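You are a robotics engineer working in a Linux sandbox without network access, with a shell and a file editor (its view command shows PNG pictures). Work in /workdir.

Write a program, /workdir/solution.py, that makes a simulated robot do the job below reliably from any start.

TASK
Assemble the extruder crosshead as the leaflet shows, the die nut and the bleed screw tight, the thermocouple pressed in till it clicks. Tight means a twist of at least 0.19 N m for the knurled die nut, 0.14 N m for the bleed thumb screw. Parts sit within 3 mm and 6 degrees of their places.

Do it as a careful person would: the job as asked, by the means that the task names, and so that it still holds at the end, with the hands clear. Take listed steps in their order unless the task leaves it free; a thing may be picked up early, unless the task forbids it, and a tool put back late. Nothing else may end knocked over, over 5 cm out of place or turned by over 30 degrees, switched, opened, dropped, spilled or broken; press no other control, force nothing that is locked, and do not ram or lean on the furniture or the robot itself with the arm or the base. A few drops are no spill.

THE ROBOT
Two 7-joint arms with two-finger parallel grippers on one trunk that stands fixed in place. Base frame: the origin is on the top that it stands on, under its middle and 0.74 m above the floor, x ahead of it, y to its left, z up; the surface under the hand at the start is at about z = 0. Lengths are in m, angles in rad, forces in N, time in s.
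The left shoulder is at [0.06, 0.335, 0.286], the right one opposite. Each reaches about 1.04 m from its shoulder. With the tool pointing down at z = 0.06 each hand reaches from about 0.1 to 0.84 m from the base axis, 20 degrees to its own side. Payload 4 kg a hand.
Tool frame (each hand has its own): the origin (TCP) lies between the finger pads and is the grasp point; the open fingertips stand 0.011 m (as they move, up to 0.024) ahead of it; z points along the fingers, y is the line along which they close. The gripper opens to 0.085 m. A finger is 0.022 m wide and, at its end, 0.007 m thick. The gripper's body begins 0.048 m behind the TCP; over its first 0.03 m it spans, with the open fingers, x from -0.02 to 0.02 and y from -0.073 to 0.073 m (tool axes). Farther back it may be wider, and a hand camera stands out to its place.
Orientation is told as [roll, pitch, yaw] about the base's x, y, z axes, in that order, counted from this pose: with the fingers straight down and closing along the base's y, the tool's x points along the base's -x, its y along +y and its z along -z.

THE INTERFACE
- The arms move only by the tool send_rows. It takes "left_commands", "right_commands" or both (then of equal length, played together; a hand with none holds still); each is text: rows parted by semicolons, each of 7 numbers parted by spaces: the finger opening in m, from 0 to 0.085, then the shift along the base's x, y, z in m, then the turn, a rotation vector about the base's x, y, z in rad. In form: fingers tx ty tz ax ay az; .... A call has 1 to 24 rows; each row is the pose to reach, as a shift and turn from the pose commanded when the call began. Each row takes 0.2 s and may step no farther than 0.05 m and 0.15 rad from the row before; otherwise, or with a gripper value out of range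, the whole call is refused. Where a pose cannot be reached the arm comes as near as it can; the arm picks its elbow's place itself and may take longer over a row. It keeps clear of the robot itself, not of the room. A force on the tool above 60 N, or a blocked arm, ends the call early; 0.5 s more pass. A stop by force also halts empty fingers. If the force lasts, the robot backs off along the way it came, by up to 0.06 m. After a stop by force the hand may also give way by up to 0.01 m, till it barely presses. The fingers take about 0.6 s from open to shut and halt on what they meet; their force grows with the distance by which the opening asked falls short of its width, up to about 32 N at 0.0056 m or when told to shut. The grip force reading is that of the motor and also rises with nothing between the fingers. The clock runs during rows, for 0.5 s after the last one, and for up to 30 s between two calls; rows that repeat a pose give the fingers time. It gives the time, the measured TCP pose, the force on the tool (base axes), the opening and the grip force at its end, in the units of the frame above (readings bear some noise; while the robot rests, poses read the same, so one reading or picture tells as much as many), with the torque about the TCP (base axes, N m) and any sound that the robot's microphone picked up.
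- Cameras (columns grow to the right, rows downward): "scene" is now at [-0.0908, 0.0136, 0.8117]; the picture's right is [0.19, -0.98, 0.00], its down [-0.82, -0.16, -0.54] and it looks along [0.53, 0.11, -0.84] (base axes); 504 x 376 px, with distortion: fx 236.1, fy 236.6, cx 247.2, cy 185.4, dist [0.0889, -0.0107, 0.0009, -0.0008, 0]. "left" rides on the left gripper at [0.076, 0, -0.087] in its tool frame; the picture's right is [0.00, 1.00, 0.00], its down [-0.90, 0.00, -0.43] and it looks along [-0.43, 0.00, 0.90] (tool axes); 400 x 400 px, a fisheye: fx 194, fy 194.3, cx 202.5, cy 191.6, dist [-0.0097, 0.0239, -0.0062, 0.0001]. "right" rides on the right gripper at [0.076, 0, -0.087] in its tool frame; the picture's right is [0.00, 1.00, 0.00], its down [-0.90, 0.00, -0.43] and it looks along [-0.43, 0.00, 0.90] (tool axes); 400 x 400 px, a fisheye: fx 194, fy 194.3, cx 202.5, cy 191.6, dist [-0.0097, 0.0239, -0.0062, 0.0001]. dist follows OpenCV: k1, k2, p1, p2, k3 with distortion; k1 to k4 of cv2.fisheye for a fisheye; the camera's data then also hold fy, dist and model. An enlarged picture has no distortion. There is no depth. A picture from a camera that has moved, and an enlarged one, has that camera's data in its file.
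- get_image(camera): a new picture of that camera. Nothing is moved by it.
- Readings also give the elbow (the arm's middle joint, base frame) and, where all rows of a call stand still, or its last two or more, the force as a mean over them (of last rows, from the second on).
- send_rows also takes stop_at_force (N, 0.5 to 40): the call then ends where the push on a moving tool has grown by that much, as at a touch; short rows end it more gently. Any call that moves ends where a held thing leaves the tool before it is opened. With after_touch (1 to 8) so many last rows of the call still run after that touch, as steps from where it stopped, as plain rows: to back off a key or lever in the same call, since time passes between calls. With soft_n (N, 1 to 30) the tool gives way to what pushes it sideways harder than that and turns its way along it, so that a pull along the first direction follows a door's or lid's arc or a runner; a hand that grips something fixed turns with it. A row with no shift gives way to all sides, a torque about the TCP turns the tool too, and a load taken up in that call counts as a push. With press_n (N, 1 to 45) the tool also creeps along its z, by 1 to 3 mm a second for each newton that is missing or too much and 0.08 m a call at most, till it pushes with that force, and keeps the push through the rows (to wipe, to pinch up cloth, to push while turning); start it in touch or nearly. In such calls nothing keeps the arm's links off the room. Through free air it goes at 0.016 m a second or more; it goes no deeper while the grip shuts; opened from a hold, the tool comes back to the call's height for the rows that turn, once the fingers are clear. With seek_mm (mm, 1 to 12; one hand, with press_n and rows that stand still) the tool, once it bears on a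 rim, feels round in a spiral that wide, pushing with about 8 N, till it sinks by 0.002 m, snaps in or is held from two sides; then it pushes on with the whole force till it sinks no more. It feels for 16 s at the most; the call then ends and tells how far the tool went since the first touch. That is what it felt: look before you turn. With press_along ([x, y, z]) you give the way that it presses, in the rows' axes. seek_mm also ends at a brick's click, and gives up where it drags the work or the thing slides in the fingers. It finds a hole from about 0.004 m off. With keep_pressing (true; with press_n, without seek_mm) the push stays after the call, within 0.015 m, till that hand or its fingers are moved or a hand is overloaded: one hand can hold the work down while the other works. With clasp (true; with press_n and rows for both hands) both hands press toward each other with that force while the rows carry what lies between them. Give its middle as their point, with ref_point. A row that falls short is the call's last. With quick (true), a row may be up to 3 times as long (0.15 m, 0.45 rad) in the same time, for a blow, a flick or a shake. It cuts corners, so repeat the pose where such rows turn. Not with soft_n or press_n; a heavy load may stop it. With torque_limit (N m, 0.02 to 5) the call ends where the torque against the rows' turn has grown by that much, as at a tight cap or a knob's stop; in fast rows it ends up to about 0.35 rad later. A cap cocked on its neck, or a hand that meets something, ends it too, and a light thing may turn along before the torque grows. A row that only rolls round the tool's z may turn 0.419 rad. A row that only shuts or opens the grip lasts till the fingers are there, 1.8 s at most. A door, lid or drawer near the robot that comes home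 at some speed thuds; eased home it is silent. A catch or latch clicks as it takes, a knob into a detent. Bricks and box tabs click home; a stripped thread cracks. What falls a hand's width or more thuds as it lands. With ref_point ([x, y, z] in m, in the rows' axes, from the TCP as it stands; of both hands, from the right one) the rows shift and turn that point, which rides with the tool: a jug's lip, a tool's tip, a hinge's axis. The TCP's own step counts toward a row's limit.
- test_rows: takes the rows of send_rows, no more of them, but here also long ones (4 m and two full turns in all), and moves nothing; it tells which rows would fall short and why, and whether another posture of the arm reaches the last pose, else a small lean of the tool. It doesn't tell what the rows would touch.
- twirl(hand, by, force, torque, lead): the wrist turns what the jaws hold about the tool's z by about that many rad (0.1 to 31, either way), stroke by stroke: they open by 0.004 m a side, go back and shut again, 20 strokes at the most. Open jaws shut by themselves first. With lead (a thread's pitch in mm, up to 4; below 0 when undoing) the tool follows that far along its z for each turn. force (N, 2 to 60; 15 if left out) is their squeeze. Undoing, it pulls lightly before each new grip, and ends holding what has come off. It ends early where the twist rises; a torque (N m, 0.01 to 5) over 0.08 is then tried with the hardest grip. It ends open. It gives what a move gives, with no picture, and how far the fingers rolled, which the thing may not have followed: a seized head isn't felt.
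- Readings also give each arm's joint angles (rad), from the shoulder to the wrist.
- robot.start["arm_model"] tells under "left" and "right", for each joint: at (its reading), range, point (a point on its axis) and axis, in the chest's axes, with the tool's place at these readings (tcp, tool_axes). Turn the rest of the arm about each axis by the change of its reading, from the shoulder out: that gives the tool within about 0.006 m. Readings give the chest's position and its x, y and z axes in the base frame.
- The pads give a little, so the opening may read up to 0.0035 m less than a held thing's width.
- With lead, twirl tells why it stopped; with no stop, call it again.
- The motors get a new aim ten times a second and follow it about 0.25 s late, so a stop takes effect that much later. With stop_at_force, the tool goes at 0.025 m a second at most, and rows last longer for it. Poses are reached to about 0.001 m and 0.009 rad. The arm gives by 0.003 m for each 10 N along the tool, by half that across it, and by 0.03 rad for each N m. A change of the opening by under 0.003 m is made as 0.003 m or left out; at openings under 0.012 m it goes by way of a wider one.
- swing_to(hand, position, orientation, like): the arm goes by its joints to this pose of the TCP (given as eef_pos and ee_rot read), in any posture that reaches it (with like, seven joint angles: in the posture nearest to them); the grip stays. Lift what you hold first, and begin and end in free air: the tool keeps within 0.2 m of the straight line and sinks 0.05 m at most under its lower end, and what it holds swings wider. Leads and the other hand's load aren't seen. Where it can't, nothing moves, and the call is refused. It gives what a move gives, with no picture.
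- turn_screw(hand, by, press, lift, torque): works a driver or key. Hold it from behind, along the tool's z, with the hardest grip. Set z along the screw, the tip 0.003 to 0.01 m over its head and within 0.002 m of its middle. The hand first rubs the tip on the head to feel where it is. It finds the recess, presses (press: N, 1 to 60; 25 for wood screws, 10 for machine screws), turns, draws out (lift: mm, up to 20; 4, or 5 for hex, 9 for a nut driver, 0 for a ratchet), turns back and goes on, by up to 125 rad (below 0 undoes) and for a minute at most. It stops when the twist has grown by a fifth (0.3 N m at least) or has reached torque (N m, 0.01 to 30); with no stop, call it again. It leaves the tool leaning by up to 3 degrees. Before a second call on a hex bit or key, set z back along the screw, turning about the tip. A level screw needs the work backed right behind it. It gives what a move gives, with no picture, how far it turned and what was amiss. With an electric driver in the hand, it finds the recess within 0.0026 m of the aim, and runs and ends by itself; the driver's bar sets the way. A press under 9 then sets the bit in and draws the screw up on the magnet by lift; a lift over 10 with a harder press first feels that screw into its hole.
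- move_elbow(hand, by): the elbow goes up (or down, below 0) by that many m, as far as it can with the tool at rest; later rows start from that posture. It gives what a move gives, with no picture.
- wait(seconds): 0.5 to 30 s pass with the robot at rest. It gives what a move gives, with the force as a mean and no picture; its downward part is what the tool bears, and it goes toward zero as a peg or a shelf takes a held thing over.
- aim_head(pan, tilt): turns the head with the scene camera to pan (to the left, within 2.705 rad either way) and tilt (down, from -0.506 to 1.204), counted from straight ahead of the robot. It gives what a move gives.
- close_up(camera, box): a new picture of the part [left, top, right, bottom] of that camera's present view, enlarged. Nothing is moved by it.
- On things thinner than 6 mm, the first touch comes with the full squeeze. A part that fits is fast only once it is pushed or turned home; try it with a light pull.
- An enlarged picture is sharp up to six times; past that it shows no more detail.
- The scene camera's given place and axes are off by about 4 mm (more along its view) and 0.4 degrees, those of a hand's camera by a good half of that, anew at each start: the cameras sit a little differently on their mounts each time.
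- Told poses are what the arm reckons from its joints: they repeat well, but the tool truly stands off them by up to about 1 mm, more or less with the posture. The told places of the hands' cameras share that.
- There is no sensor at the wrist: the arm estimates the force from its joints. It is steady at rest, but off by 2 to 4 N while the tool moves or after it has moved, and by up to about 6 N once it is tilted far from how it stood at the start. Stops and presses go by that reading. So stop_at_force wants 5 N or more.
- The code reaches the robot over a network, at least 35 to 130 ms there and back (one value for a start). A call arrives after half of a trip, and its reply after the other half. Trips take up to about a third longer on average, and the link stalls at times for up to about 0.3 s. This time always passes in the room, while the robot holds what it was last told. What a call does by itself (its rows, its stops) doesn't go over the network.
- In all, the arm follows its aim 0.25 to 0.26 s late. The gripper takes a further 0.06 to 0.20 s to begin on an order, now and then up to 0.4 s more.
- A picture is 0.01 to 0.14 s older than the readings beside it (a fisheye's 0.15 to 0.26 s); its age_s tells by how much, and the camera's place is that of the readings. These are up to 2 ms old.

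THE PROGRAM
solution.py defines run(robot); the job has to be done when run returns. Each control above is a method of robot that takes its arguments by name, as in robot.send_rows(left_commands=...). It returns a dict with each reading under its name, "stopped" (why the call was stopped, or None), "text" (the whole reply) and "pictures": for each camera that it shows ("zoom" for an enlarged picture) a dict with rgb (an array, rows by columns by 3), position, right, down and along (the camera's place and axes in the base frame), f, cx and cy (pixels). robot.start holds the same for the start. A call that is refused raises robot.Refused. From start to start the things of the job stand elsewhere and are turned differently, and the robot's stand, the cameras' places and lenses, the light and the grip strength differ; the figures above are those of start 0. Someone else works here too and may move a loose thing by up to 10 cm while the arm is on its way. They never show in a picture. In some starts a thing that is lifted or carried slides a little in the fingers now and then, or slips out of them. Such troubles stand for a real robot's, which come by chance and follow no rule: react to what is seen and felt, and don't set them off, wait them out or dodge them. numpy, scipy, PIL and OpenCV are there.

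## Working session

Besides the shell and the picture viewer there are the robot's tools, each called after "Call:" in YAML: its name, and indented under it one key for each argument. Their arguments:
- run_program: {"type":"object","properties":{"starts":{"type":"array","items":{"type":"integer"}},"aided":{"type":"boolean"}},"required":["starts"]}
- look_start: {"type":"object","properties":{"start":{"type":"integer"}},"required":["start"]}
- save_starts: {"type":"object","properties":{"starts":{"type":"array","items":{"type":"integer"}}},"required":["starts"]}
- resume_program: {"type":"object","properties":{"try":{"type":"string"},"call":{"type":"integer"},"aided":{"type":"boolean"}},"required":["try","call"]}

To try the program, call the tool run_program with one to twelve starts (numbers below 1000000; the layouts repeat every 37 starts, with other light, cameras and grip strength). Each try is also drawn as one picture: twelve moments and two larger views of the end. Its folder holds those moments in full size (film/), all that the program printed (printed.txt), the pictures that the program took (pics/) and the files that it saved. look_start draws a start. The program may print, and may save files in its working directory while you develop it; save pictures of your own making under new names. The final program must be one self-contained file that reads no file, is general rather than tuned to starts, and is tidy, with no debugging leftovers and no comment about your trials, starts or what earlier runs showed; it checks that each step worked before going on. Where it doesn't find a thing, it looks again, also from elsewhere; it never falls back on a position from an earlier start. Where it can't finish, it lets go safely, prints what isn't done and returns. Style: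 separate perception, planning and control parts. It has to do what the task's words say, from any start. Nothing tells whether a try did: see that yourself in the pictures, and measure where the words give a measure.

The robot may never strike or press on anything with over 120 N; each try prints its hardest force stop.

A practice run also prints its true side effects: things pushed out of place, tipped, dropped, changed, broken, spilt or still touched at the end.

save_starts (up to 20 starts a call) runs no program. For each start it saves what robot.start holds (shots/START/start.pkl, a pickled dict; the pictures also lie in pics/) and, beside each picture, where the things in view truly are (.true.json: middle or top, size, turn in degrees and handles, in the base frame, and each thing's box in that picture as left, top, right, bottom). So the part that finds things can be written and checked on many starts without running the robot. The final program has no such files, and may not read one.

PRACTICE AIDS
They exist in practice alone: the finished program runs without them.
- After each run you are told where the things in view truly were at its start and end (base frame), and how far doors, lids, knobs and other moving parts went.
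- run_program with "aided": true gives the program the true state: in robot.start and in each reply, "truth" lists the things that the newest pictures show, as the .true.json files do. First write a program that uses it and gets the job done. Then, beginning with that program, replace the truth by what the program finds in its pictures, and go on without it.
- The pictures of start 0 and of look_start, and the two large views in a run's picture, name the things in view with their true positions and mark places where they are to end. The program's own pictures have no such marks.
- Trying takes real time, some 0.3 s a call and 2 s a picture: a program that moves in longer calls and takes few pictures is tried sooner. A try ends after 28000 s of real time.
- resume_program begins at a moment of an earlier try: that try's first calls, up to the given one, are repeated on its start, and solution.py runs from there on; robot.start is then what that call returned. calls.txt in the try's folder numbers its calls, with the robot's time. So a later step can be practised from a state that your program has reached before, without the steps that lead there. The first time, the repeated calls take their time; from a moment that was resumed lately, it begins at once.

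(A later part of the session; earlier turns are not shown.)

View /workdir/runs/025_start598/film.png

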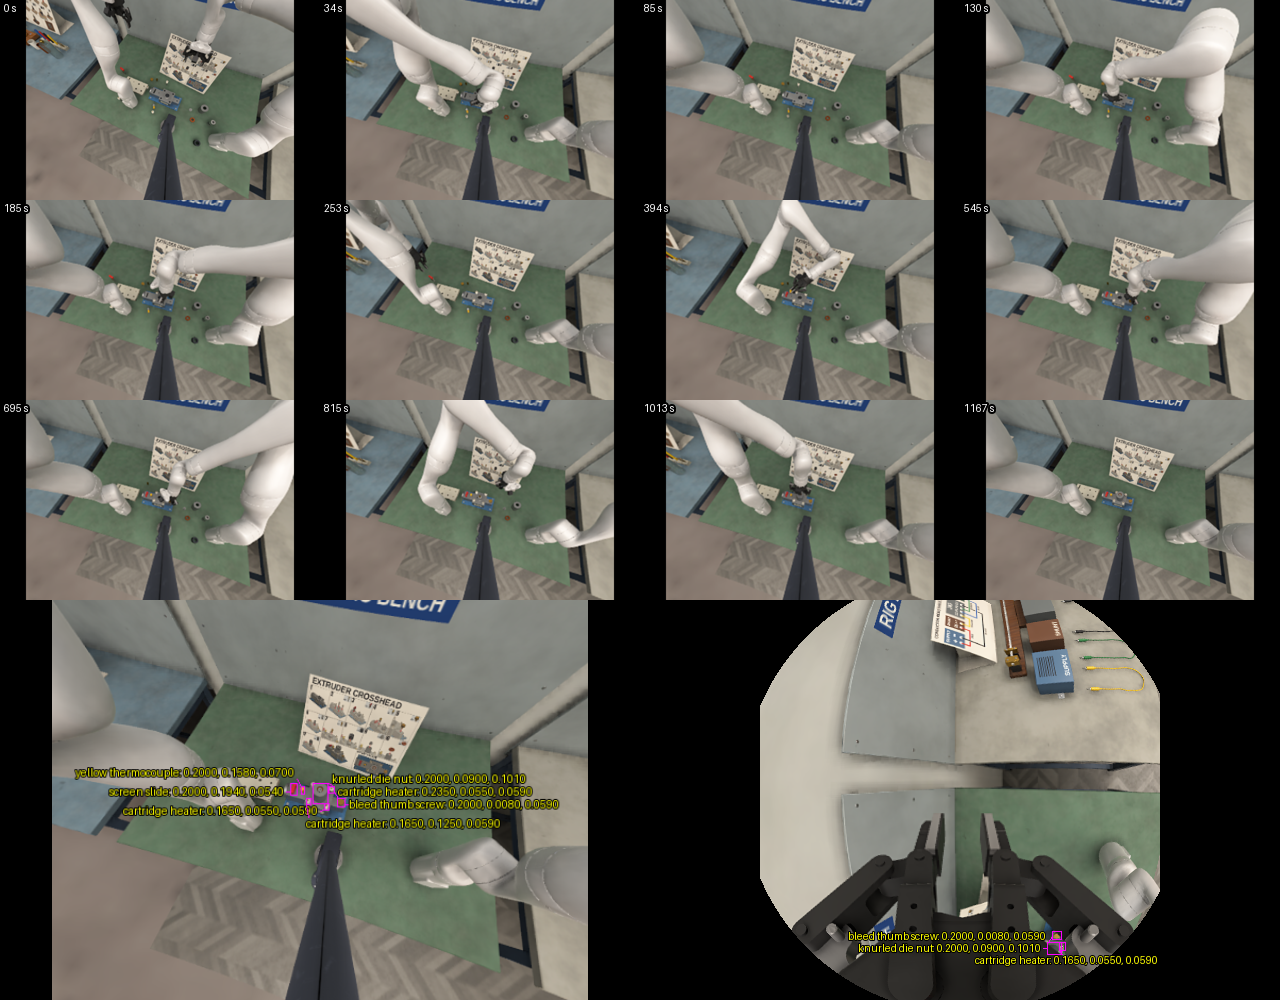

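Call:
run_program:
  starts: [740,742,745,748,749,751,754,756,759,762,765,772]

```text
start 740: the program ran to its end; ended at 1003 s after 451 calls; force stops 0; side effects: none; picture: runs/026_start740/film.png
truly, at the start (base frame, m): cartridge heater middle [0.715, -0.029, 0.033], turned 92.0 degrees; cartridge heater middle [0.629, -0.115, 0.033], turned -79.0 degrees; cartridge heater middle [0.795, 0.188, 0.033], turned 115.0 degrees; cartridge heater middle [0.446, -0.015, 0.033], turned 71.0 degrees; screen slide middle [0.705, 0.204, 0.032], turned 119.0 degrees; flow cartridge middle [0.244, 0.252, 0.034], turned -163.0 degrees; guide tip middle [0.585, -0.051, 0.02], turned 128.0 degrees; die cup middle [0.337, -0.038, 0.017], turned -130.0 degrees; extrusion die middle [0.417, 0.226, 0.009], turned 160.0 degrees; thrust ring middle [0.157, -0.013, 0.005], turned 102.0 degrees; knurled die nut middle [0.563, 0.181, 0.032], turned -54.0 degrees; yellow thermocouple middle [0.669, 0.139, 0.008], turned 51.0 degrees; bleed thumb screw middle [0.492, -0.09, 0.016], turned -47.0 degrees; leaflet middle [0.53, -0.258, 0.133], turned -174.0 degrees
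truly, at the end (base frame, m): cartridge heater middle [0.575, 0.016, 0.059], turned 92.0 degrees; cartridge heater middle [0.505, 0.085, 0.059], turned -49.0 degrees; cartridge heater middle [0.505, 0.016, 0.059], turned 116.0 degrees; cartridge heater middle [0.575, 0.085, 0.059], turned 85.0 degrees; screen slide middle [0.644, 0.05, 0.054], turned -180.0 degrees; flow cartridge middle [0.54, 0.05, 0.06], turned 167.0 degrees; guide tip middle [0.54, 0.05, 0.095], turned 143.0 degrees; die cup middle [0.541, 0.05, 0.099], turned -129.0 degrees; extrusion die middle [0.54, 0.051, 0.119], turned 144.0 degrees; thrust ring middle [0.54, 0.05, 0.121], turned 177.0 degrees; knurled die nut middle [0.54, 0.05, 0.101], turned -68.0 degrees; yellow thermocouple middle [0.608, 0.05, 0.07], turned 122.0 degrees; bleed thumb screw middle [0.458, 0.05, 0.059], turned -31.0 degrees

start 742: the program ran to its end; ended at 1090 s after 514 calls; force stops 0; side effects: none; picture: runs/026_start742/film.png
truly, at the start (base frame, m): cartridge heater middle [0.425, 0.274, 0.033], turned -18.0 degrees; cartridge heater middle [0.303, 0.082, 0.033], turned -129.0 degrees; cartridge heater middle [0.147, 0.352, 0.033], turned 116.0 degrees; cartridge heater middle [0.371, -0.101, 0.033], turned 50.0 degrees; screen slide middle [0.378, 0.141, 0.032], turned 89.0 degrees; flow cartridge middle [0.126, 0.046, 0.034], turned -96.0 degrees; guide tip middle [0.412, -0.045, 0.02], turned 172.0 degrees; die cup middle [0.14, -0.255, 0.017], turned 51.0 degrees; extrusion die middle [0.433, -0.222, 0.009], turned 88.0 degrees; thrust ring middle [0.226, -0.253, 0.005], turned -113.0 degrees; knurled die nut middle [0.305, -0.232, 0.032], turned 149.0 degrees; yellow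 thermocouple middle [0.113, -0.031, 0.008], turned 31.0 degrees; bleed thumb screw middle [0.134, -0.089, 0.016], turned -173.0 degrees; leaflet middle [0.56, 0.021, 0.133], turned -89.0 degrees
truly, at the end (base frame, m): cartridge heater middle [0.215, -0.095, 0.059], turned -78.0 degrees; cartridge heater middle [0.215, -0.025, 0.059], turned -160.0 degrees; cartridge heater middle [0.285, -0.096, 0.059], turned 130.0 degrees; cartridge heater middle [0.285, -0.025, 0.059], turned 50.0 degrees; screen slide middle [0.25, 0.044, 0.054], turned 90.0 degrees; flow cartridge middle [0.25, -0.06, 0.06], turned -81.0 degrees; guide tip middle [0.25, -0.06, 0.095], turned 151.0 degrees; die cup middle [0.251, -0.06, 0.099], turned 50.0 degrees; extrusion die middle [0.251, -0.061, 0.119], turned 116.0 degrees; thrust ring middle [0.251, -0.06, 0.121], turned -98.0 degrees; knurled die nut middle [0.25, -0.06, 0.101], turned 147.0 degrees; yellow thermocouple middle [0.25, 0.008, 0.07], turned 3.0 degrees; bleed thumb screw middle [0.25, -0.142, 0.059], turned -156.0 degrees
Fitting the thermocouple: the part has slipped out of the fingers.
Fitting the guide tip: the part has slipped out of the fingers.

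start 745: the program ran to its end; ended at 1012 s after 433 calls; force stops 0; side effects: none; picture: runs/026_start745/film.png
truly, at the start (base frame, m): cartridge heater middle [0.135, 0.073, 0.033], turned -20.0 degrees; cartridge heater middle [0.365, 0.204, 0.033], turned 65.0 degrees; cartridge heater middle [0.085, 0.15, 0.033], turned -135.0 degrees; cartridge heater middle [0.065, 0.105, 0.033], turned 33.0 degrees; screen slide middle [0.386, 0.004, 0.032], turned -6.0 degrees; flow cartridge middle [0.149, -0.228, 0.034], turned -97.0 degrees; guide tip middle [0.146, 0.217, 0.02], turned -40.0 degrees; die cup middle [0.288, -0.281, 0.017], turned -91.0 degrees; extrusion die middle [0.265, -0.229, 0.009], turned 153.0 degrees; thrust ring middle [0.053, -0.205, 0.005], turned -163.0 degrees; knurled die nut middle [0.377, -0.232, 0.032], turned -89.0 degrees; yellow thermocouple middle [0.342, 0.304, 0.008], turned -114.0 degrees; bleed thumb screw middle [0.383, -0.072, 0.016], turned 92.0 degrees; leaflet middle [0.539, 0.062, 0.133], turned -95.0 degrees
truly, at the end (base frame, m): cartridge heater middle [0.215, -0.025, 0.059], turned -35.0 degrees; cartridge heater middle [0.285, -0.095, 0.059], turned 50.0 degrees; cartridge heater middle [0.215, -0.095, 0.059], turned -166.0 degrees; cartridge heater middle [0.285, -0.025, 0.059], turned 3.0 degrees; screen slide middle [0.25, 0.044, 0.054], turned 90.0 degrees; flow cartridge middle [0.25, -0.06, 0.06], turned -67.0 degrees; guide tip middle [0.25, -0.06, 0.095], turned -70.0 degrees; die cup middle [0.25, -0.06, 0.099], turned -75.0 degrees; extrusion die middle [0.25, -0.06, 0.119], turned 154.0 degrees; thrust ring middle [0.249, -0.06, 0.121], turned -132.0 degrees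; knurled die nut middle [0.25, -0.06, 0.101], turned -87.0 degrees; yellow thermocouple middle [0.25, 0.008, 0.07], turned -48.0 degrees; bleed thumb screw middle [0.25, -0.142, 0.059], turned 62.0 degrees

start 748: the program ran to its end; ended at 1176 s after 504 calls; force stops 0; side effects: none; picture: runs/026_start748/film.png
truly, at the start (base frame, m): cartridge heater middle [0.057, 0.121, 0.033], turned -40.0 degrees; cartridge heater middle [0.141, -0.118, 0.033], turned -18.0 degrees; cartridge heater middle [0.148, -0.004, 0.033], turned 128.0 degrees; cartridge heater middle [0.37, -0.161, 0.033], turned 49.0 degrees; screen slide middle [0.043, 0.183, 0.032], turned 17.0 degrees; flow cartridge middle [0.358, -0.476, 0.034], turned -68.0 degrees; guide tip middle [0.078, 0.009, 0.02], turned 23.0 degrees; die cup middle [0.258, -0.446, 0.017], turned 4.0 degrees; extrusion die middle [0.328, -0.341, 0.009], turned 165.0 degrees; thrust ring middle [0.154, -0.373, 0.005], turned -55.0 degrees; knurled die nut middle [0.196, -0.594, 0.032], turned 142.0 degrees; yellow thermocouple middle [0.327, 0.042, 0.008], turned -101.0 degrees; bleed thumb screw middle [0.311, 0.279, 0.016], turned -1.0 degrees; leaflet middle [0.554, -0.19, 0.133], turned -98.0 degrees
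truly, at the end (base frame, m): cartridge heater middle [0.285, -0.195, 0.059], turned -120.0 degrees; cartridge heater middle [0.215, -0.125, 0.059], turned -18.0 degrees; cartridge heater middle [0.215, -0.195, 0.059], turned 128.0 degrees; cartridge heater middle [0.285, -0.124, 0.059], turned 49.0 degrees; screen slide middle [0.25, -0.056, 0.054], turned -90.0 degrees; flow cartridge middle [0.25, -0.16, 0.06], turned 7.0 degrees; guide tip middle [0.25, -0.16, 0.095], turned 37.0 degrees; die cup middle [0.25, -0.16, 0.099], turned 84.0 degrees; extrusion die middle [0.251, -0.16, 0.119], turned -178.0 degrees; thrust ring middle [0.251, -0.161, 0.121], turned -73.0 degrees; knurled die nut middle [0.25, -0.16, 0.101], turned -129.0 degrees; yellow thermocouple middle [0.25, -0.092, 0.07], turned 79.0 degrees; bleed thumb screw middle [0.25, -0.242, 0.059], turned -31.0 degrees
Fitting the cartridge heater: the part has slipped out of the fingers.
Fitting the die cup: the part has slipped out of the fingers.
Fitting the extrusion die: the fingers shut to 0.0 mm on the extrusion die.
Fitting the extrusion die: the extrusion die lies otherwise than it seemed from afar.

start 749: the program ran to its end; ended at 1114 s after 506 calls; force stops 0; side effects: none; picture: runs/026_start749/film.png
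truly, at the start (base frame, m): cartridge heater middle [0.373, -0.025, 0.033], turned 146.0 degrees; cartridge heater middle [0.392, 0.026, 0.033], turned 113.0 degrees; cartridge heater middle [0.356, -0.095, 0.033], turned -36.0 degrees; cartridge heater middle [0.184, 0.214, 0.033], turned 42.0 degrees; screen slide middle [0.113, -0.119, 0.032], turned 131.0 degrees; flow cartridge middle [0.164, -0.564, 0.034], turned -24.0 degrees; guide tip middle [0.336, 0.035, 0.02], turned 114.0 degrees; die cup middle [0.301, -0.345, 0.017], turned -63.0 degrees; extrusion die middle [0.115, -0.186, 0.009], turned 35.0 degrees; thrust ring middle [0.312, -0.453, 0.005], turned 71.0 degrees; knurled die nut middle [0.362, -0.205, 0.032], turned 73.0 degrees; yellow thermocouple middle [0.047, -0.127, 0.008], turned 108.0 degrees; bleed thumb screw middle [0.191, 0.287, 0.016], turned -89.0 degrees; leaflet middle [0.551, -0.085, 0.133], turned -93.0 degrees
truly, at the end (base frame, m): cartridge heater middle [0.285, -0.126, 0.059], turned 131.0 degrees; cartridge heater middle [0.215, -0.195, 0.059], turned 83.0 degrees; cartridge heater middle [0.215, -0.125, 0.059], turned -67.0 degrees; cartridge heater middle [0.285, -0.195, 0.059], turned -3.0 degrees; screen slide middle [0.25, -0.056, 0.054], turned 90.0 degrees; guide tip middle [0.25, -0.16, 0.095], turned 99.0 degrees; die cup middle [0.25, -0.16, 0.099], turned -51.0 degrees; extrusion die middle [0.251, -0.16, 0.119], turned 49.0 degrees; thrust ring middle [0.251, -0.16, 0.121], turned 132.0 degrees; knurled die nut middle [0.25, -0.16, 0.101], turned 75.0 degrees; yellow thermocouple middle [0.25, -0.092, 0.07], turned -15.0 degrees; bleed thumb screw middle [0.25, -0.242, 0.059], turned -75.0 degrees
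Fitting the die cup: the die cup is not where it was thought to be.

start 751: the program ran to its end; ended at 1193 s after 528 calls; force stops 0; side effects: none; picture: runs/026_start751/film.png
truly, at the start (base frame, m): cartridge heater middle [0.11, 0.21, 0.033], turned 114.0 degrees; cartridge heater middle [0.168, -0.089, 0.033], turned 163.0 degrees; cartridge heater middle [0.377, 0.107, 0.033], turned 0.0 degrees; cartridge heater middle [0.037, 0.094, 0.033], turned 174.0 degrees; screen slide middle [0.306, 0.191, 0.032], turned -171.0 degrees; flow cartridge middle [0.257, -0.398, 0.034], turned -101.0 degrees; guide tip middle [0.335, 0.032, 0.02], turned -94.0 degrees; die cup middle [0.358, -0.17, 0.017], turned 127.0 degrees; extrusion die middle [0.123, -0.083, 0.009], turned 167.0 degrees; thrust ring middle [0.135, -0.255, 0.005], turned -140.0 degrees; knurled die nut middle [0.358, -0.029, 0.032], turned 91.0 degrees; yellow thermocouple middle [0.127, 0.026, 0.008], turned 31.0 degrees; bleed thumb screw middle [0.31, 0.261, 0.016], turned -138.0 degrees; leaflet middle [0.562, -0.048, 0.133], turned -96.0 degrees
truly, at the end (base frame, m): cartridge heater middle [0.285, -0.095, 0.059], turned 100.0 degrees; cartridge heater middle [0.215, -0.025, 0.059], turned 179.0 degrees; cartridge heater middle [0.285, -0.025, 0.059], turned -30.0 degrees; cartridge heater middle [0.215, -0.095, 0.059], turned -110.0 degrees; screen slide middle [0.25, 0.044, 0.054], turned -90.0 degrees; flow cartridge middle [0.25, -0.06, 0.06], turned 45.0 degrees; guide tip middle [0.25, -0.06, 0.095], turned -109.0 degrees; die cup middle [0.25, -0.06, 0.099], turned 115.0 degrees; extrusion die middle [0.25, -0.06, 0.119], turned -178.0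 degrees; thrust ring middle [0.25, -0.06, 0.121], turned -140.0 degrees; knurled die nut middle [0.25, -0.06, 0.101], turned 78.0 degrees; yellow thermocouple middle [0.25, 0.008, 0.07], turned -15.0 degrees; bleed thumb screw middle [0.25, -0.142, 0.059], turned -165.0 degrees
Fitting the thermocouple: the part has slipped out of the fingers.
Fitting the flow cartridge: the left arm was stopped on its way: stopped (left hand): the held thing left the tool; the commanded pose is now the measured one.
Fitting the flow cartridge: the left arm was stopped on its way: stopped (left hand): the held thing left the tool; the commanded pose is now the measured one.
Fitting the die cup: the die cup is not where it was thought to be.

start 754: the program ran to its end; ended at 1172 s after 523 calls; force stops 0; side effects: none; picture: runs/026_start754/film.png
truly, at the start (base frame, m): cartridge heater middle [0.122, 0.005, 0.033], turned -116.0 degrees; cartridge heater middle [0.382, 0.069, 0.033], turned -23.0 degrees; cartridge heater middle [0.036, 0.155, 0.033], turned -1.0 degrees; cartridge heater middle [0.4, 0.106, 0.033], turned 11.0 degrees; screen slide middle [0.386, 0.162, 0.032], turned 146.0 degrees; flow cartridge middle [0.27, -0.206, 0.034], turned 158.0 degrees; guide tip middle [0.325, 0.371, 0.02], turned 127.0 degrees; die cup middle [0.365, -0.111, 0.017], turned 80.0 degrees; extrusion die middle [0.235, -0.434, 0.009], turned -157.0 degrees; thrust ring middle [0.241, -0.503, 0.005], turned 170.0 degrees; knurled die nut middle [0.204, -0.305, 0.032], turned 40.0 degrees; yellow thermocouple middle [0.326, -0.036, 0.008], turned 104.0 degrees; bleed thumb screw middle [0.164, 0.043, 0.016], turned -71.0 degrees; leaflet middle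 [0.565, -0.059, 0.133], turned -84.0 degrees
truly, at the end (base frame, m): cartridge heater middle [0.214, -0.026, 0.059], turned -131.0 degrees; cartridge heater middle [0.285, -0.025, 0.059], turned -38.0 degrees; cartridge heater middle [0.285, -0.096, 0.059], turned -61.0 degrees; cartridge heater middle [0.215, -0.095, 0.059], turned -19.0 degrees; screen slide middle [0.25, 0.044, 0.054], turned 90.0 degrees; flow cartridge middle [0.25, -0.06, 0.06], turned 157.0 degrees; guide tip middle [0.25, -0.06, 0.095], turned 52.0 degrees; die cup middle [0.251, -0.06, 0.099], turned 80.0 degrees; extrusion die middle [0.25, -0.06, 0.119], turned -158.0 degrees; thrust ring middle [0.25, -0.06, 0.121], turned -113.0 degrees; knurled die nut middle [0.25, -0.06, 0.101], turned 57.0 degrees; yellow thermocouple middle [0.25, 0.008, 0.07], turned 119.0 degrees; bleed thumb screw middle [0.25, -0.142, 0.059], turned -59.0 degrees
Fitting the thermocouple: the fingers shut to 0.0 mm on the thermocouple.
Fitting the bleed screw: the bleed screw lies otherwise than it seemed from afar.
Fitting the bleed screw: the bleed screw is not where it was thought to be.

start 756: the program ran to its end; ended at 1028 s after 459 calls; force stops 0; side effects: none; picture: runs/026_start756/film.png
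truly, at the start (base frame, m): cartridge heater middle [0.095, -0.074, 0.033], turned 64.0 degrees; cartridge heater middle [0.368, -0.123, 0.033], turned -44.0 degrees; cartridge heater middle [0.102, 0.077, 0.033], turned 1.0 degrees; cartridge heater middle [0.336, -0.202, 0.033], turned -148.0 degrees; screen slide middle [0.385, 0.005, 0.032], turned -32.0 degrees; flow cartridge middle [0.251, -0.366, 0.034], turned 131.0 degrees; guide tip middle [0.456, 0.033, 0.02], turned -99.0 degrees; die cup middle [0.142, -0.152, 0.017], turned 63.0 degrees; extrusion die middle [0.408, -0.347, 0.009], turned 64.0 degrees; thrust ring middle [0.234, -0.478, 0.005], turned 177.0 degrees; knurled die nut middle [0.115, -0.482, 0.032], turned 122.0 degrees; yellow thermocouple middle [0.318, 0.111, 0.008], turned -96.0 degrees; bleed thumb screw middle [0.279, 0.264, 0.016], turned -21.0 degrees; leaflet middle [0.545, -0.254, 0.133], turned -87.0 degrees
truly, at the end (base frame, m): cartridge heater middle [0.215, -0.195, 0.059], turned 79.0 degrees; cartridge heater middle [0.285, -0.126, 0.059], turned -44.0 degrees; cartridge heater middle [0.285, -0.196, 0.059], turned 46.0 degrees; cartridge heater middle [0.215, -0.125, 0.059], turned -162.0 degrees; screen slide middle [0.25, -0.056, 0.054], turned -90.0 degrees; flow cartridge middle [0.25, -0.16, 0.06], turned 147.0 degrees; guide tip middle [0.25, -0.16, 0.095], turned -129.0 degrees; die cup middle [0.25, -0.16, 0.099], turned 79.0 degrees; extrusion die middle [0.25, -0.159, 0.119], turned 154.0 degrees; thrust ring middle [0.251, -0.159, 0.121], turned -152.0 degrees; knurled die nut middle [0.25, -0.16, 0.101], turned -142.0 degrees; yellow thermocouple middle [0.25, -0.092, 0.07], turned 16.0 degrees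; bleed thumb screw middle [0.25, -0.242, 0.059], turned -34.0 degrees
Fitting the die nut: the die nut is not where it was thought to be.

start 759: the program ran to its end; ended at 1232 s after 561 calls; force stops 0; side effects: none; picture: runs/026_start759/film.png
truly, at the start (base frame, m): cartridge heater middle [0.664, 0.425, 0.033], turned 152.0 degrees; cartridge heater middle [0.19, 0.428, 0.033], turned -83.0 degrees; cartridge heater middle [0.529, 0.315, 0.033], turned 75.0 degrees; cartridge heater middle [0.315, 0.066, 0.033], turned 65.0 degrees; screen slide middle [0.451, 0.488, 0.032], turned -76.0 degrees; flow cartridge middle [0.257, 0.056, 0.034], turned 57.0 degrees; guide tip middle [0.289, 0.094, 0.02], turned -128.0 degrees; die cup middle [0.118, -0.169, 0.017], turned 16.0 degrees; extrusion die middle [0.207, 0.281, 0.009], turned 13.0 degrees; thrust ring middle [0.031, 0.124, 0.005], turned -91.0 degrees; knurled die nut middle [0.129, -0.015, 0.032], turned 51.0 degrees; yellow thermocouple middle [0.426, 0.546, 0.008], turned -162.0 degrees; bleed thumb screw middle [0.132, 0.203, 0.016], turned 160.0 degrees; leaflet middle [0.51, 0.065, 0.133], turned -134.0 degrees
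truly, at the end (base frame, m): cartridge heater middle [0.226, 0.205, 0.059], turned 47.0 degrees; cartridge heater middle [0.275, 0.155, 0.059], turned -98.0 degrees; cartridge heater middle [0.325, 0.205, 0.059], turned 90.0 degrees; cartridge heater middle [0.276, 0.254, 0.059], turned 110.0 degrees; screen slide middle [0.349, 0.279, 0.054], turned -135.0 degrees; flow cartridge middle [0.276, 0.205, 0.06], turned 57.0 degrees; guide tip middle [0.276, 0.205, 0.095], turned -113.0 degrees; die cup middle [0.276, 0.206, 0.099], turned 29.0 degrees; extrusion die middle [0.276, 0.206, 0.119], turned -2.0 degrees; thrust ring middle [0.276, 0.206, 0.121], turned -121.0 degrees; knurled die nut middle [0.276, 0.205, 0.101], turned 37.0 degrees; yellow thermocouple middle [0.324, 0.253, 0.07], turned -73.0 degrees; bleed thumb screw middle [0.218, 0.147, 0.059], turned 145.0 degrees
Fitting the cartridge heater: the part has slipped out of the fingers.
Fitting the die cup: the left arm was stopped on its way: stopped (left hand): the held thing left the tool; the commanded pose is now the measured one.
Fitting the die cup: the die cup lies otherwise than it seemed.

start 762: the program ran to its end; ended at 1079 s after 484 calls; force stops 0; side effects: none; picture: runs/026_start762/film.png
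truly, at the start (base frame, m): cartridge heater middle [0.079, 0.221, 0.033], turned 145.0 degrees; cartridge heater middle [0.384, 0.328, 0.033], turned 7.0 degrees; cartridge heater middle [0.39, 0.289, 0.033], turned -132.0 degrees; cartridge heater middle [0.112, 0.084, 0.033], turned 106.0 degrees; screen slide middle [0.246, 0.521, 0.032], turned 30.0 degrees; flow cartridge middle [0.223, -0.293, 0.034], turned -46.0 degrees; guide tip middle [0.319, -0.038, 0.02], turned 11.0 degrees; die cup middle [0.072, -0.226, 0.017], turned -57.0 degrees; extrusion die middle [0.297, -0.374, 0.009], turned 61.0 degrees; thrust ring middle [0.237, -0.203, 0.005], turned -18.0 degrees; knurled die nut middle [0.334, -0.149, 0.032], turned 75.0 degrees; yellow thermocouple middle [0.393, 0.24, 0.008], turned -177.0 degrees; bleed thumb screw middle [0.343, 0.128, 0.016], turned -109.0 degrees; leaflet middle [0.544, -0.037, 0.133], turned -83.0 degrees
truly, at the end (base frame, m): cartridge heater middle [0.285, 0.075, 0.059], turned 145.0 degrees; cartridge heater middle [0.285, 0.004, 0.059], turned -84.0 degrees; cartridge heater middle [0.215, 0.005, 0.059], turned 166.0 degrees; cartridge heater middle [0.215, 0.075, 0.059], turned 91.0 degrees; screen slide middle [0.25, 0.144, 0.054], turned -90.0 degrees; flow cartridge middle [0.25, 0.04, 0.06], turned -31.0 degrees; guide tip middle [0.25, 0.04, 0.095], turned 12.0 degrees; die cup middle [0.25, 0.04, 0.099], turned 48.0 degrees; extrusion die middle [0.25, 0.04, 0.119], turned 60.0 degrees; thrust ring middle [0.25, 0.04, 0.121], turned -3.0 degrees; knurled die nut middle [0.25, 0.04, 0.101], turned 92.0 degrees; yellow thermocouple middle [0.25, 0.108, 0.07], turned -36.0 degrees; bleed thumb screw middle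 [0.25, -0.042, 0.059], turned -93.0 degrees
Fitting the die nut: the die nut lies otherwise than it seemed.

start 765: the program ran to its end; ended at 1110 s after 506 calls; force stops 0; side effects: none; picture: runs/026_start765/film.png
truly, at the start (base frame, m): cartridge heater middle [0.811, -0.039, 0.033], turned 9.0 degrees; cartridge heater middle [0.62, 0.172, 0.033], turned -58.0 degrees; cartridge heater middle [0.746, -0.05, 0.033], turned -27.0 degrees; cartridge heater middle [0.652, -0.074, 0.033], turned 44.0 degrees; screen slide middle [0.705, -0.098, 0.032], turned -9.0 degrees; flow cartridge middle [0.48, -0.084, 0.034], turned -3.0 degrees; guide tip middle [0.665, 0.153, 0.02], turned 20.0 degrees; die cup middle [0.372, -0.014, 0.017], turned -157.0 degrees; extrusion die middle [0.196, 0.191, 0.009], turned 66.0 degrees; thrust ring middle [0.163, 0.073, 0.005], turned -121.0 degrees; knurled die nut middle [0.291, 0.167, 0.032], turned -76.0 degrees; yellow thermocouple middle [0.795, -0.108, 0.008], turned -171.0 degrees; bleed thumb screw middle [0.757, -0.124, 0.016], turned 3.0 degrees; leaflet middle [0.44, -0.236, 0.133], turned -176.0 degrees
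truly, at the end (base frame, m): cartridge heater middle [0.505, 0.015, 0.059], turned 72.0 degrees; cartridge heater middle [0.574, 0.086, 0.059], turned -69.0 degrees; cartridge heater middle [0.505, 0.085, 0.059], turned -27.0 degrees; cartridge heater middle [0.575, 0.015, 0.059], turned 59.0 degrees; screen slide middle [0.644, 0.051, 0.054], turned -1.0 degrees; flow cartridge middle [0.54, 0.05, 0.06], turned 11.0 degrees; guide tip middle [0.54, 0.05, 0.095], turned 5.0 degrees; die cup middle [0.54, 0.051, 0.099], turned -143.0 degrees; extrusion die middle [0.54, 0.051, 0.119], turned 34.0 degrees; thrust ring middle [0.541, 0.051, 0.121], turned -166.0 degrees; knurled die nut middle [0.54, 0.05, 0.101], turned -103.0 degrees; yellow thermocouple middle [0.608, 0.05, 0.07], turned 136.0 degrees; bleed thumb screw middle [0.458, 0.05, 0.059], turned 61.0 degrees
Fitting the cartridge heater: the right arm was stopped on its way: stopped (right hand): the held thing left the tool; the commanded pose is now the measured one.
Fitting the cartridge heater: the cartridge heater is no longer where it was.
Fitting the cartridge heater: the cartridge heater is no longer where it was.

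start 772: the program ran to its end; ended at 979 s after 436 calls; force stops 0; side effects: none; picture: runs/026_start772/film.png
truly, at the start (base frame, m): cartridge heater middle [0.617, 0.184, 0.033], turned 32.0 degrees; cartridge heater middle [0.56, 0.515, 0.033], turned -62.0 degrees; cartridge heater middle [0.508, 0.236, 0.033], turned -153.0 degrees; cartridge heater middle [0.601, 0.305, 0.033], turned 127.0 degrees; screen slide middle [0.365, 0.554, 0.032], turned -4.0 degrees; flow cartridge middle [0.33, 0.058, 0.034], turned -41.0 degrees; guide tip middle [0.472, 0.191, 0.02], turned 135.0 degrees; die cup middle [0.283, 0.29, 0.017], turned 48.0 degrees; extrusion die middle [0.137, 0.012, 0.009], turned 15.0 degrees; thrust ring middle [0.034, 0.143, 0.005], turned 34.0 degrees; knurled die nut middle [0.158, 0.099, 0.032], turned -62.0 degrees; yellow thermocouple middle [0.552, 0.277, 0.008], turned -86.0 degrees; bleed thumb screw middle [0.465, 0.486, 0.016], turned -33.0 degrees; leaflet middle [0.494, -0.04, 0.133], turned -142.0 degrees
truly, at the end (base frame, m): cartridge heater middle [0.297, 0.205, 0.059], turned 3.0 degrees; cartridge heater middle [0.347, 0.155, 0.059], turned -101.0 degrees; cartridge heater middle [0.347, 0.254, 0.059], turned -168.0 degrees; cartridge heater middle [0.396, 0.205, 0.059], turned 118.0 degrees; screen slide middle [0.42, 0.279, 0.054], turned -135.0 degrees; flow cartridge middle [0.346, 0.205, 0.06], turned -45.0 degrees; guide tip middle [0.347, 0.205, 0.095], turned 150.0 degrees; die cup middle [0.347, 0.205, 0.099], turned 33.0 degrees; extrusion die middle [0.347, 0.205, 0.119], turned 1.0 degrees; thrust ring middle [0.348, 0.205, 0.121], turned 8.0 degrees; knurled die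 nut middle [0.346, 0.205, 0.101], turned -80.0 degrees; yellow thermocouple middle [0.395, 0.253, 0.07], turned -92.0 degrees; bleed thumb screw middle [0.289, 0.147, 0.059], turned -92.0 degrees
Fitting the cartridge heater: the part has slipped out of the fingers.
```

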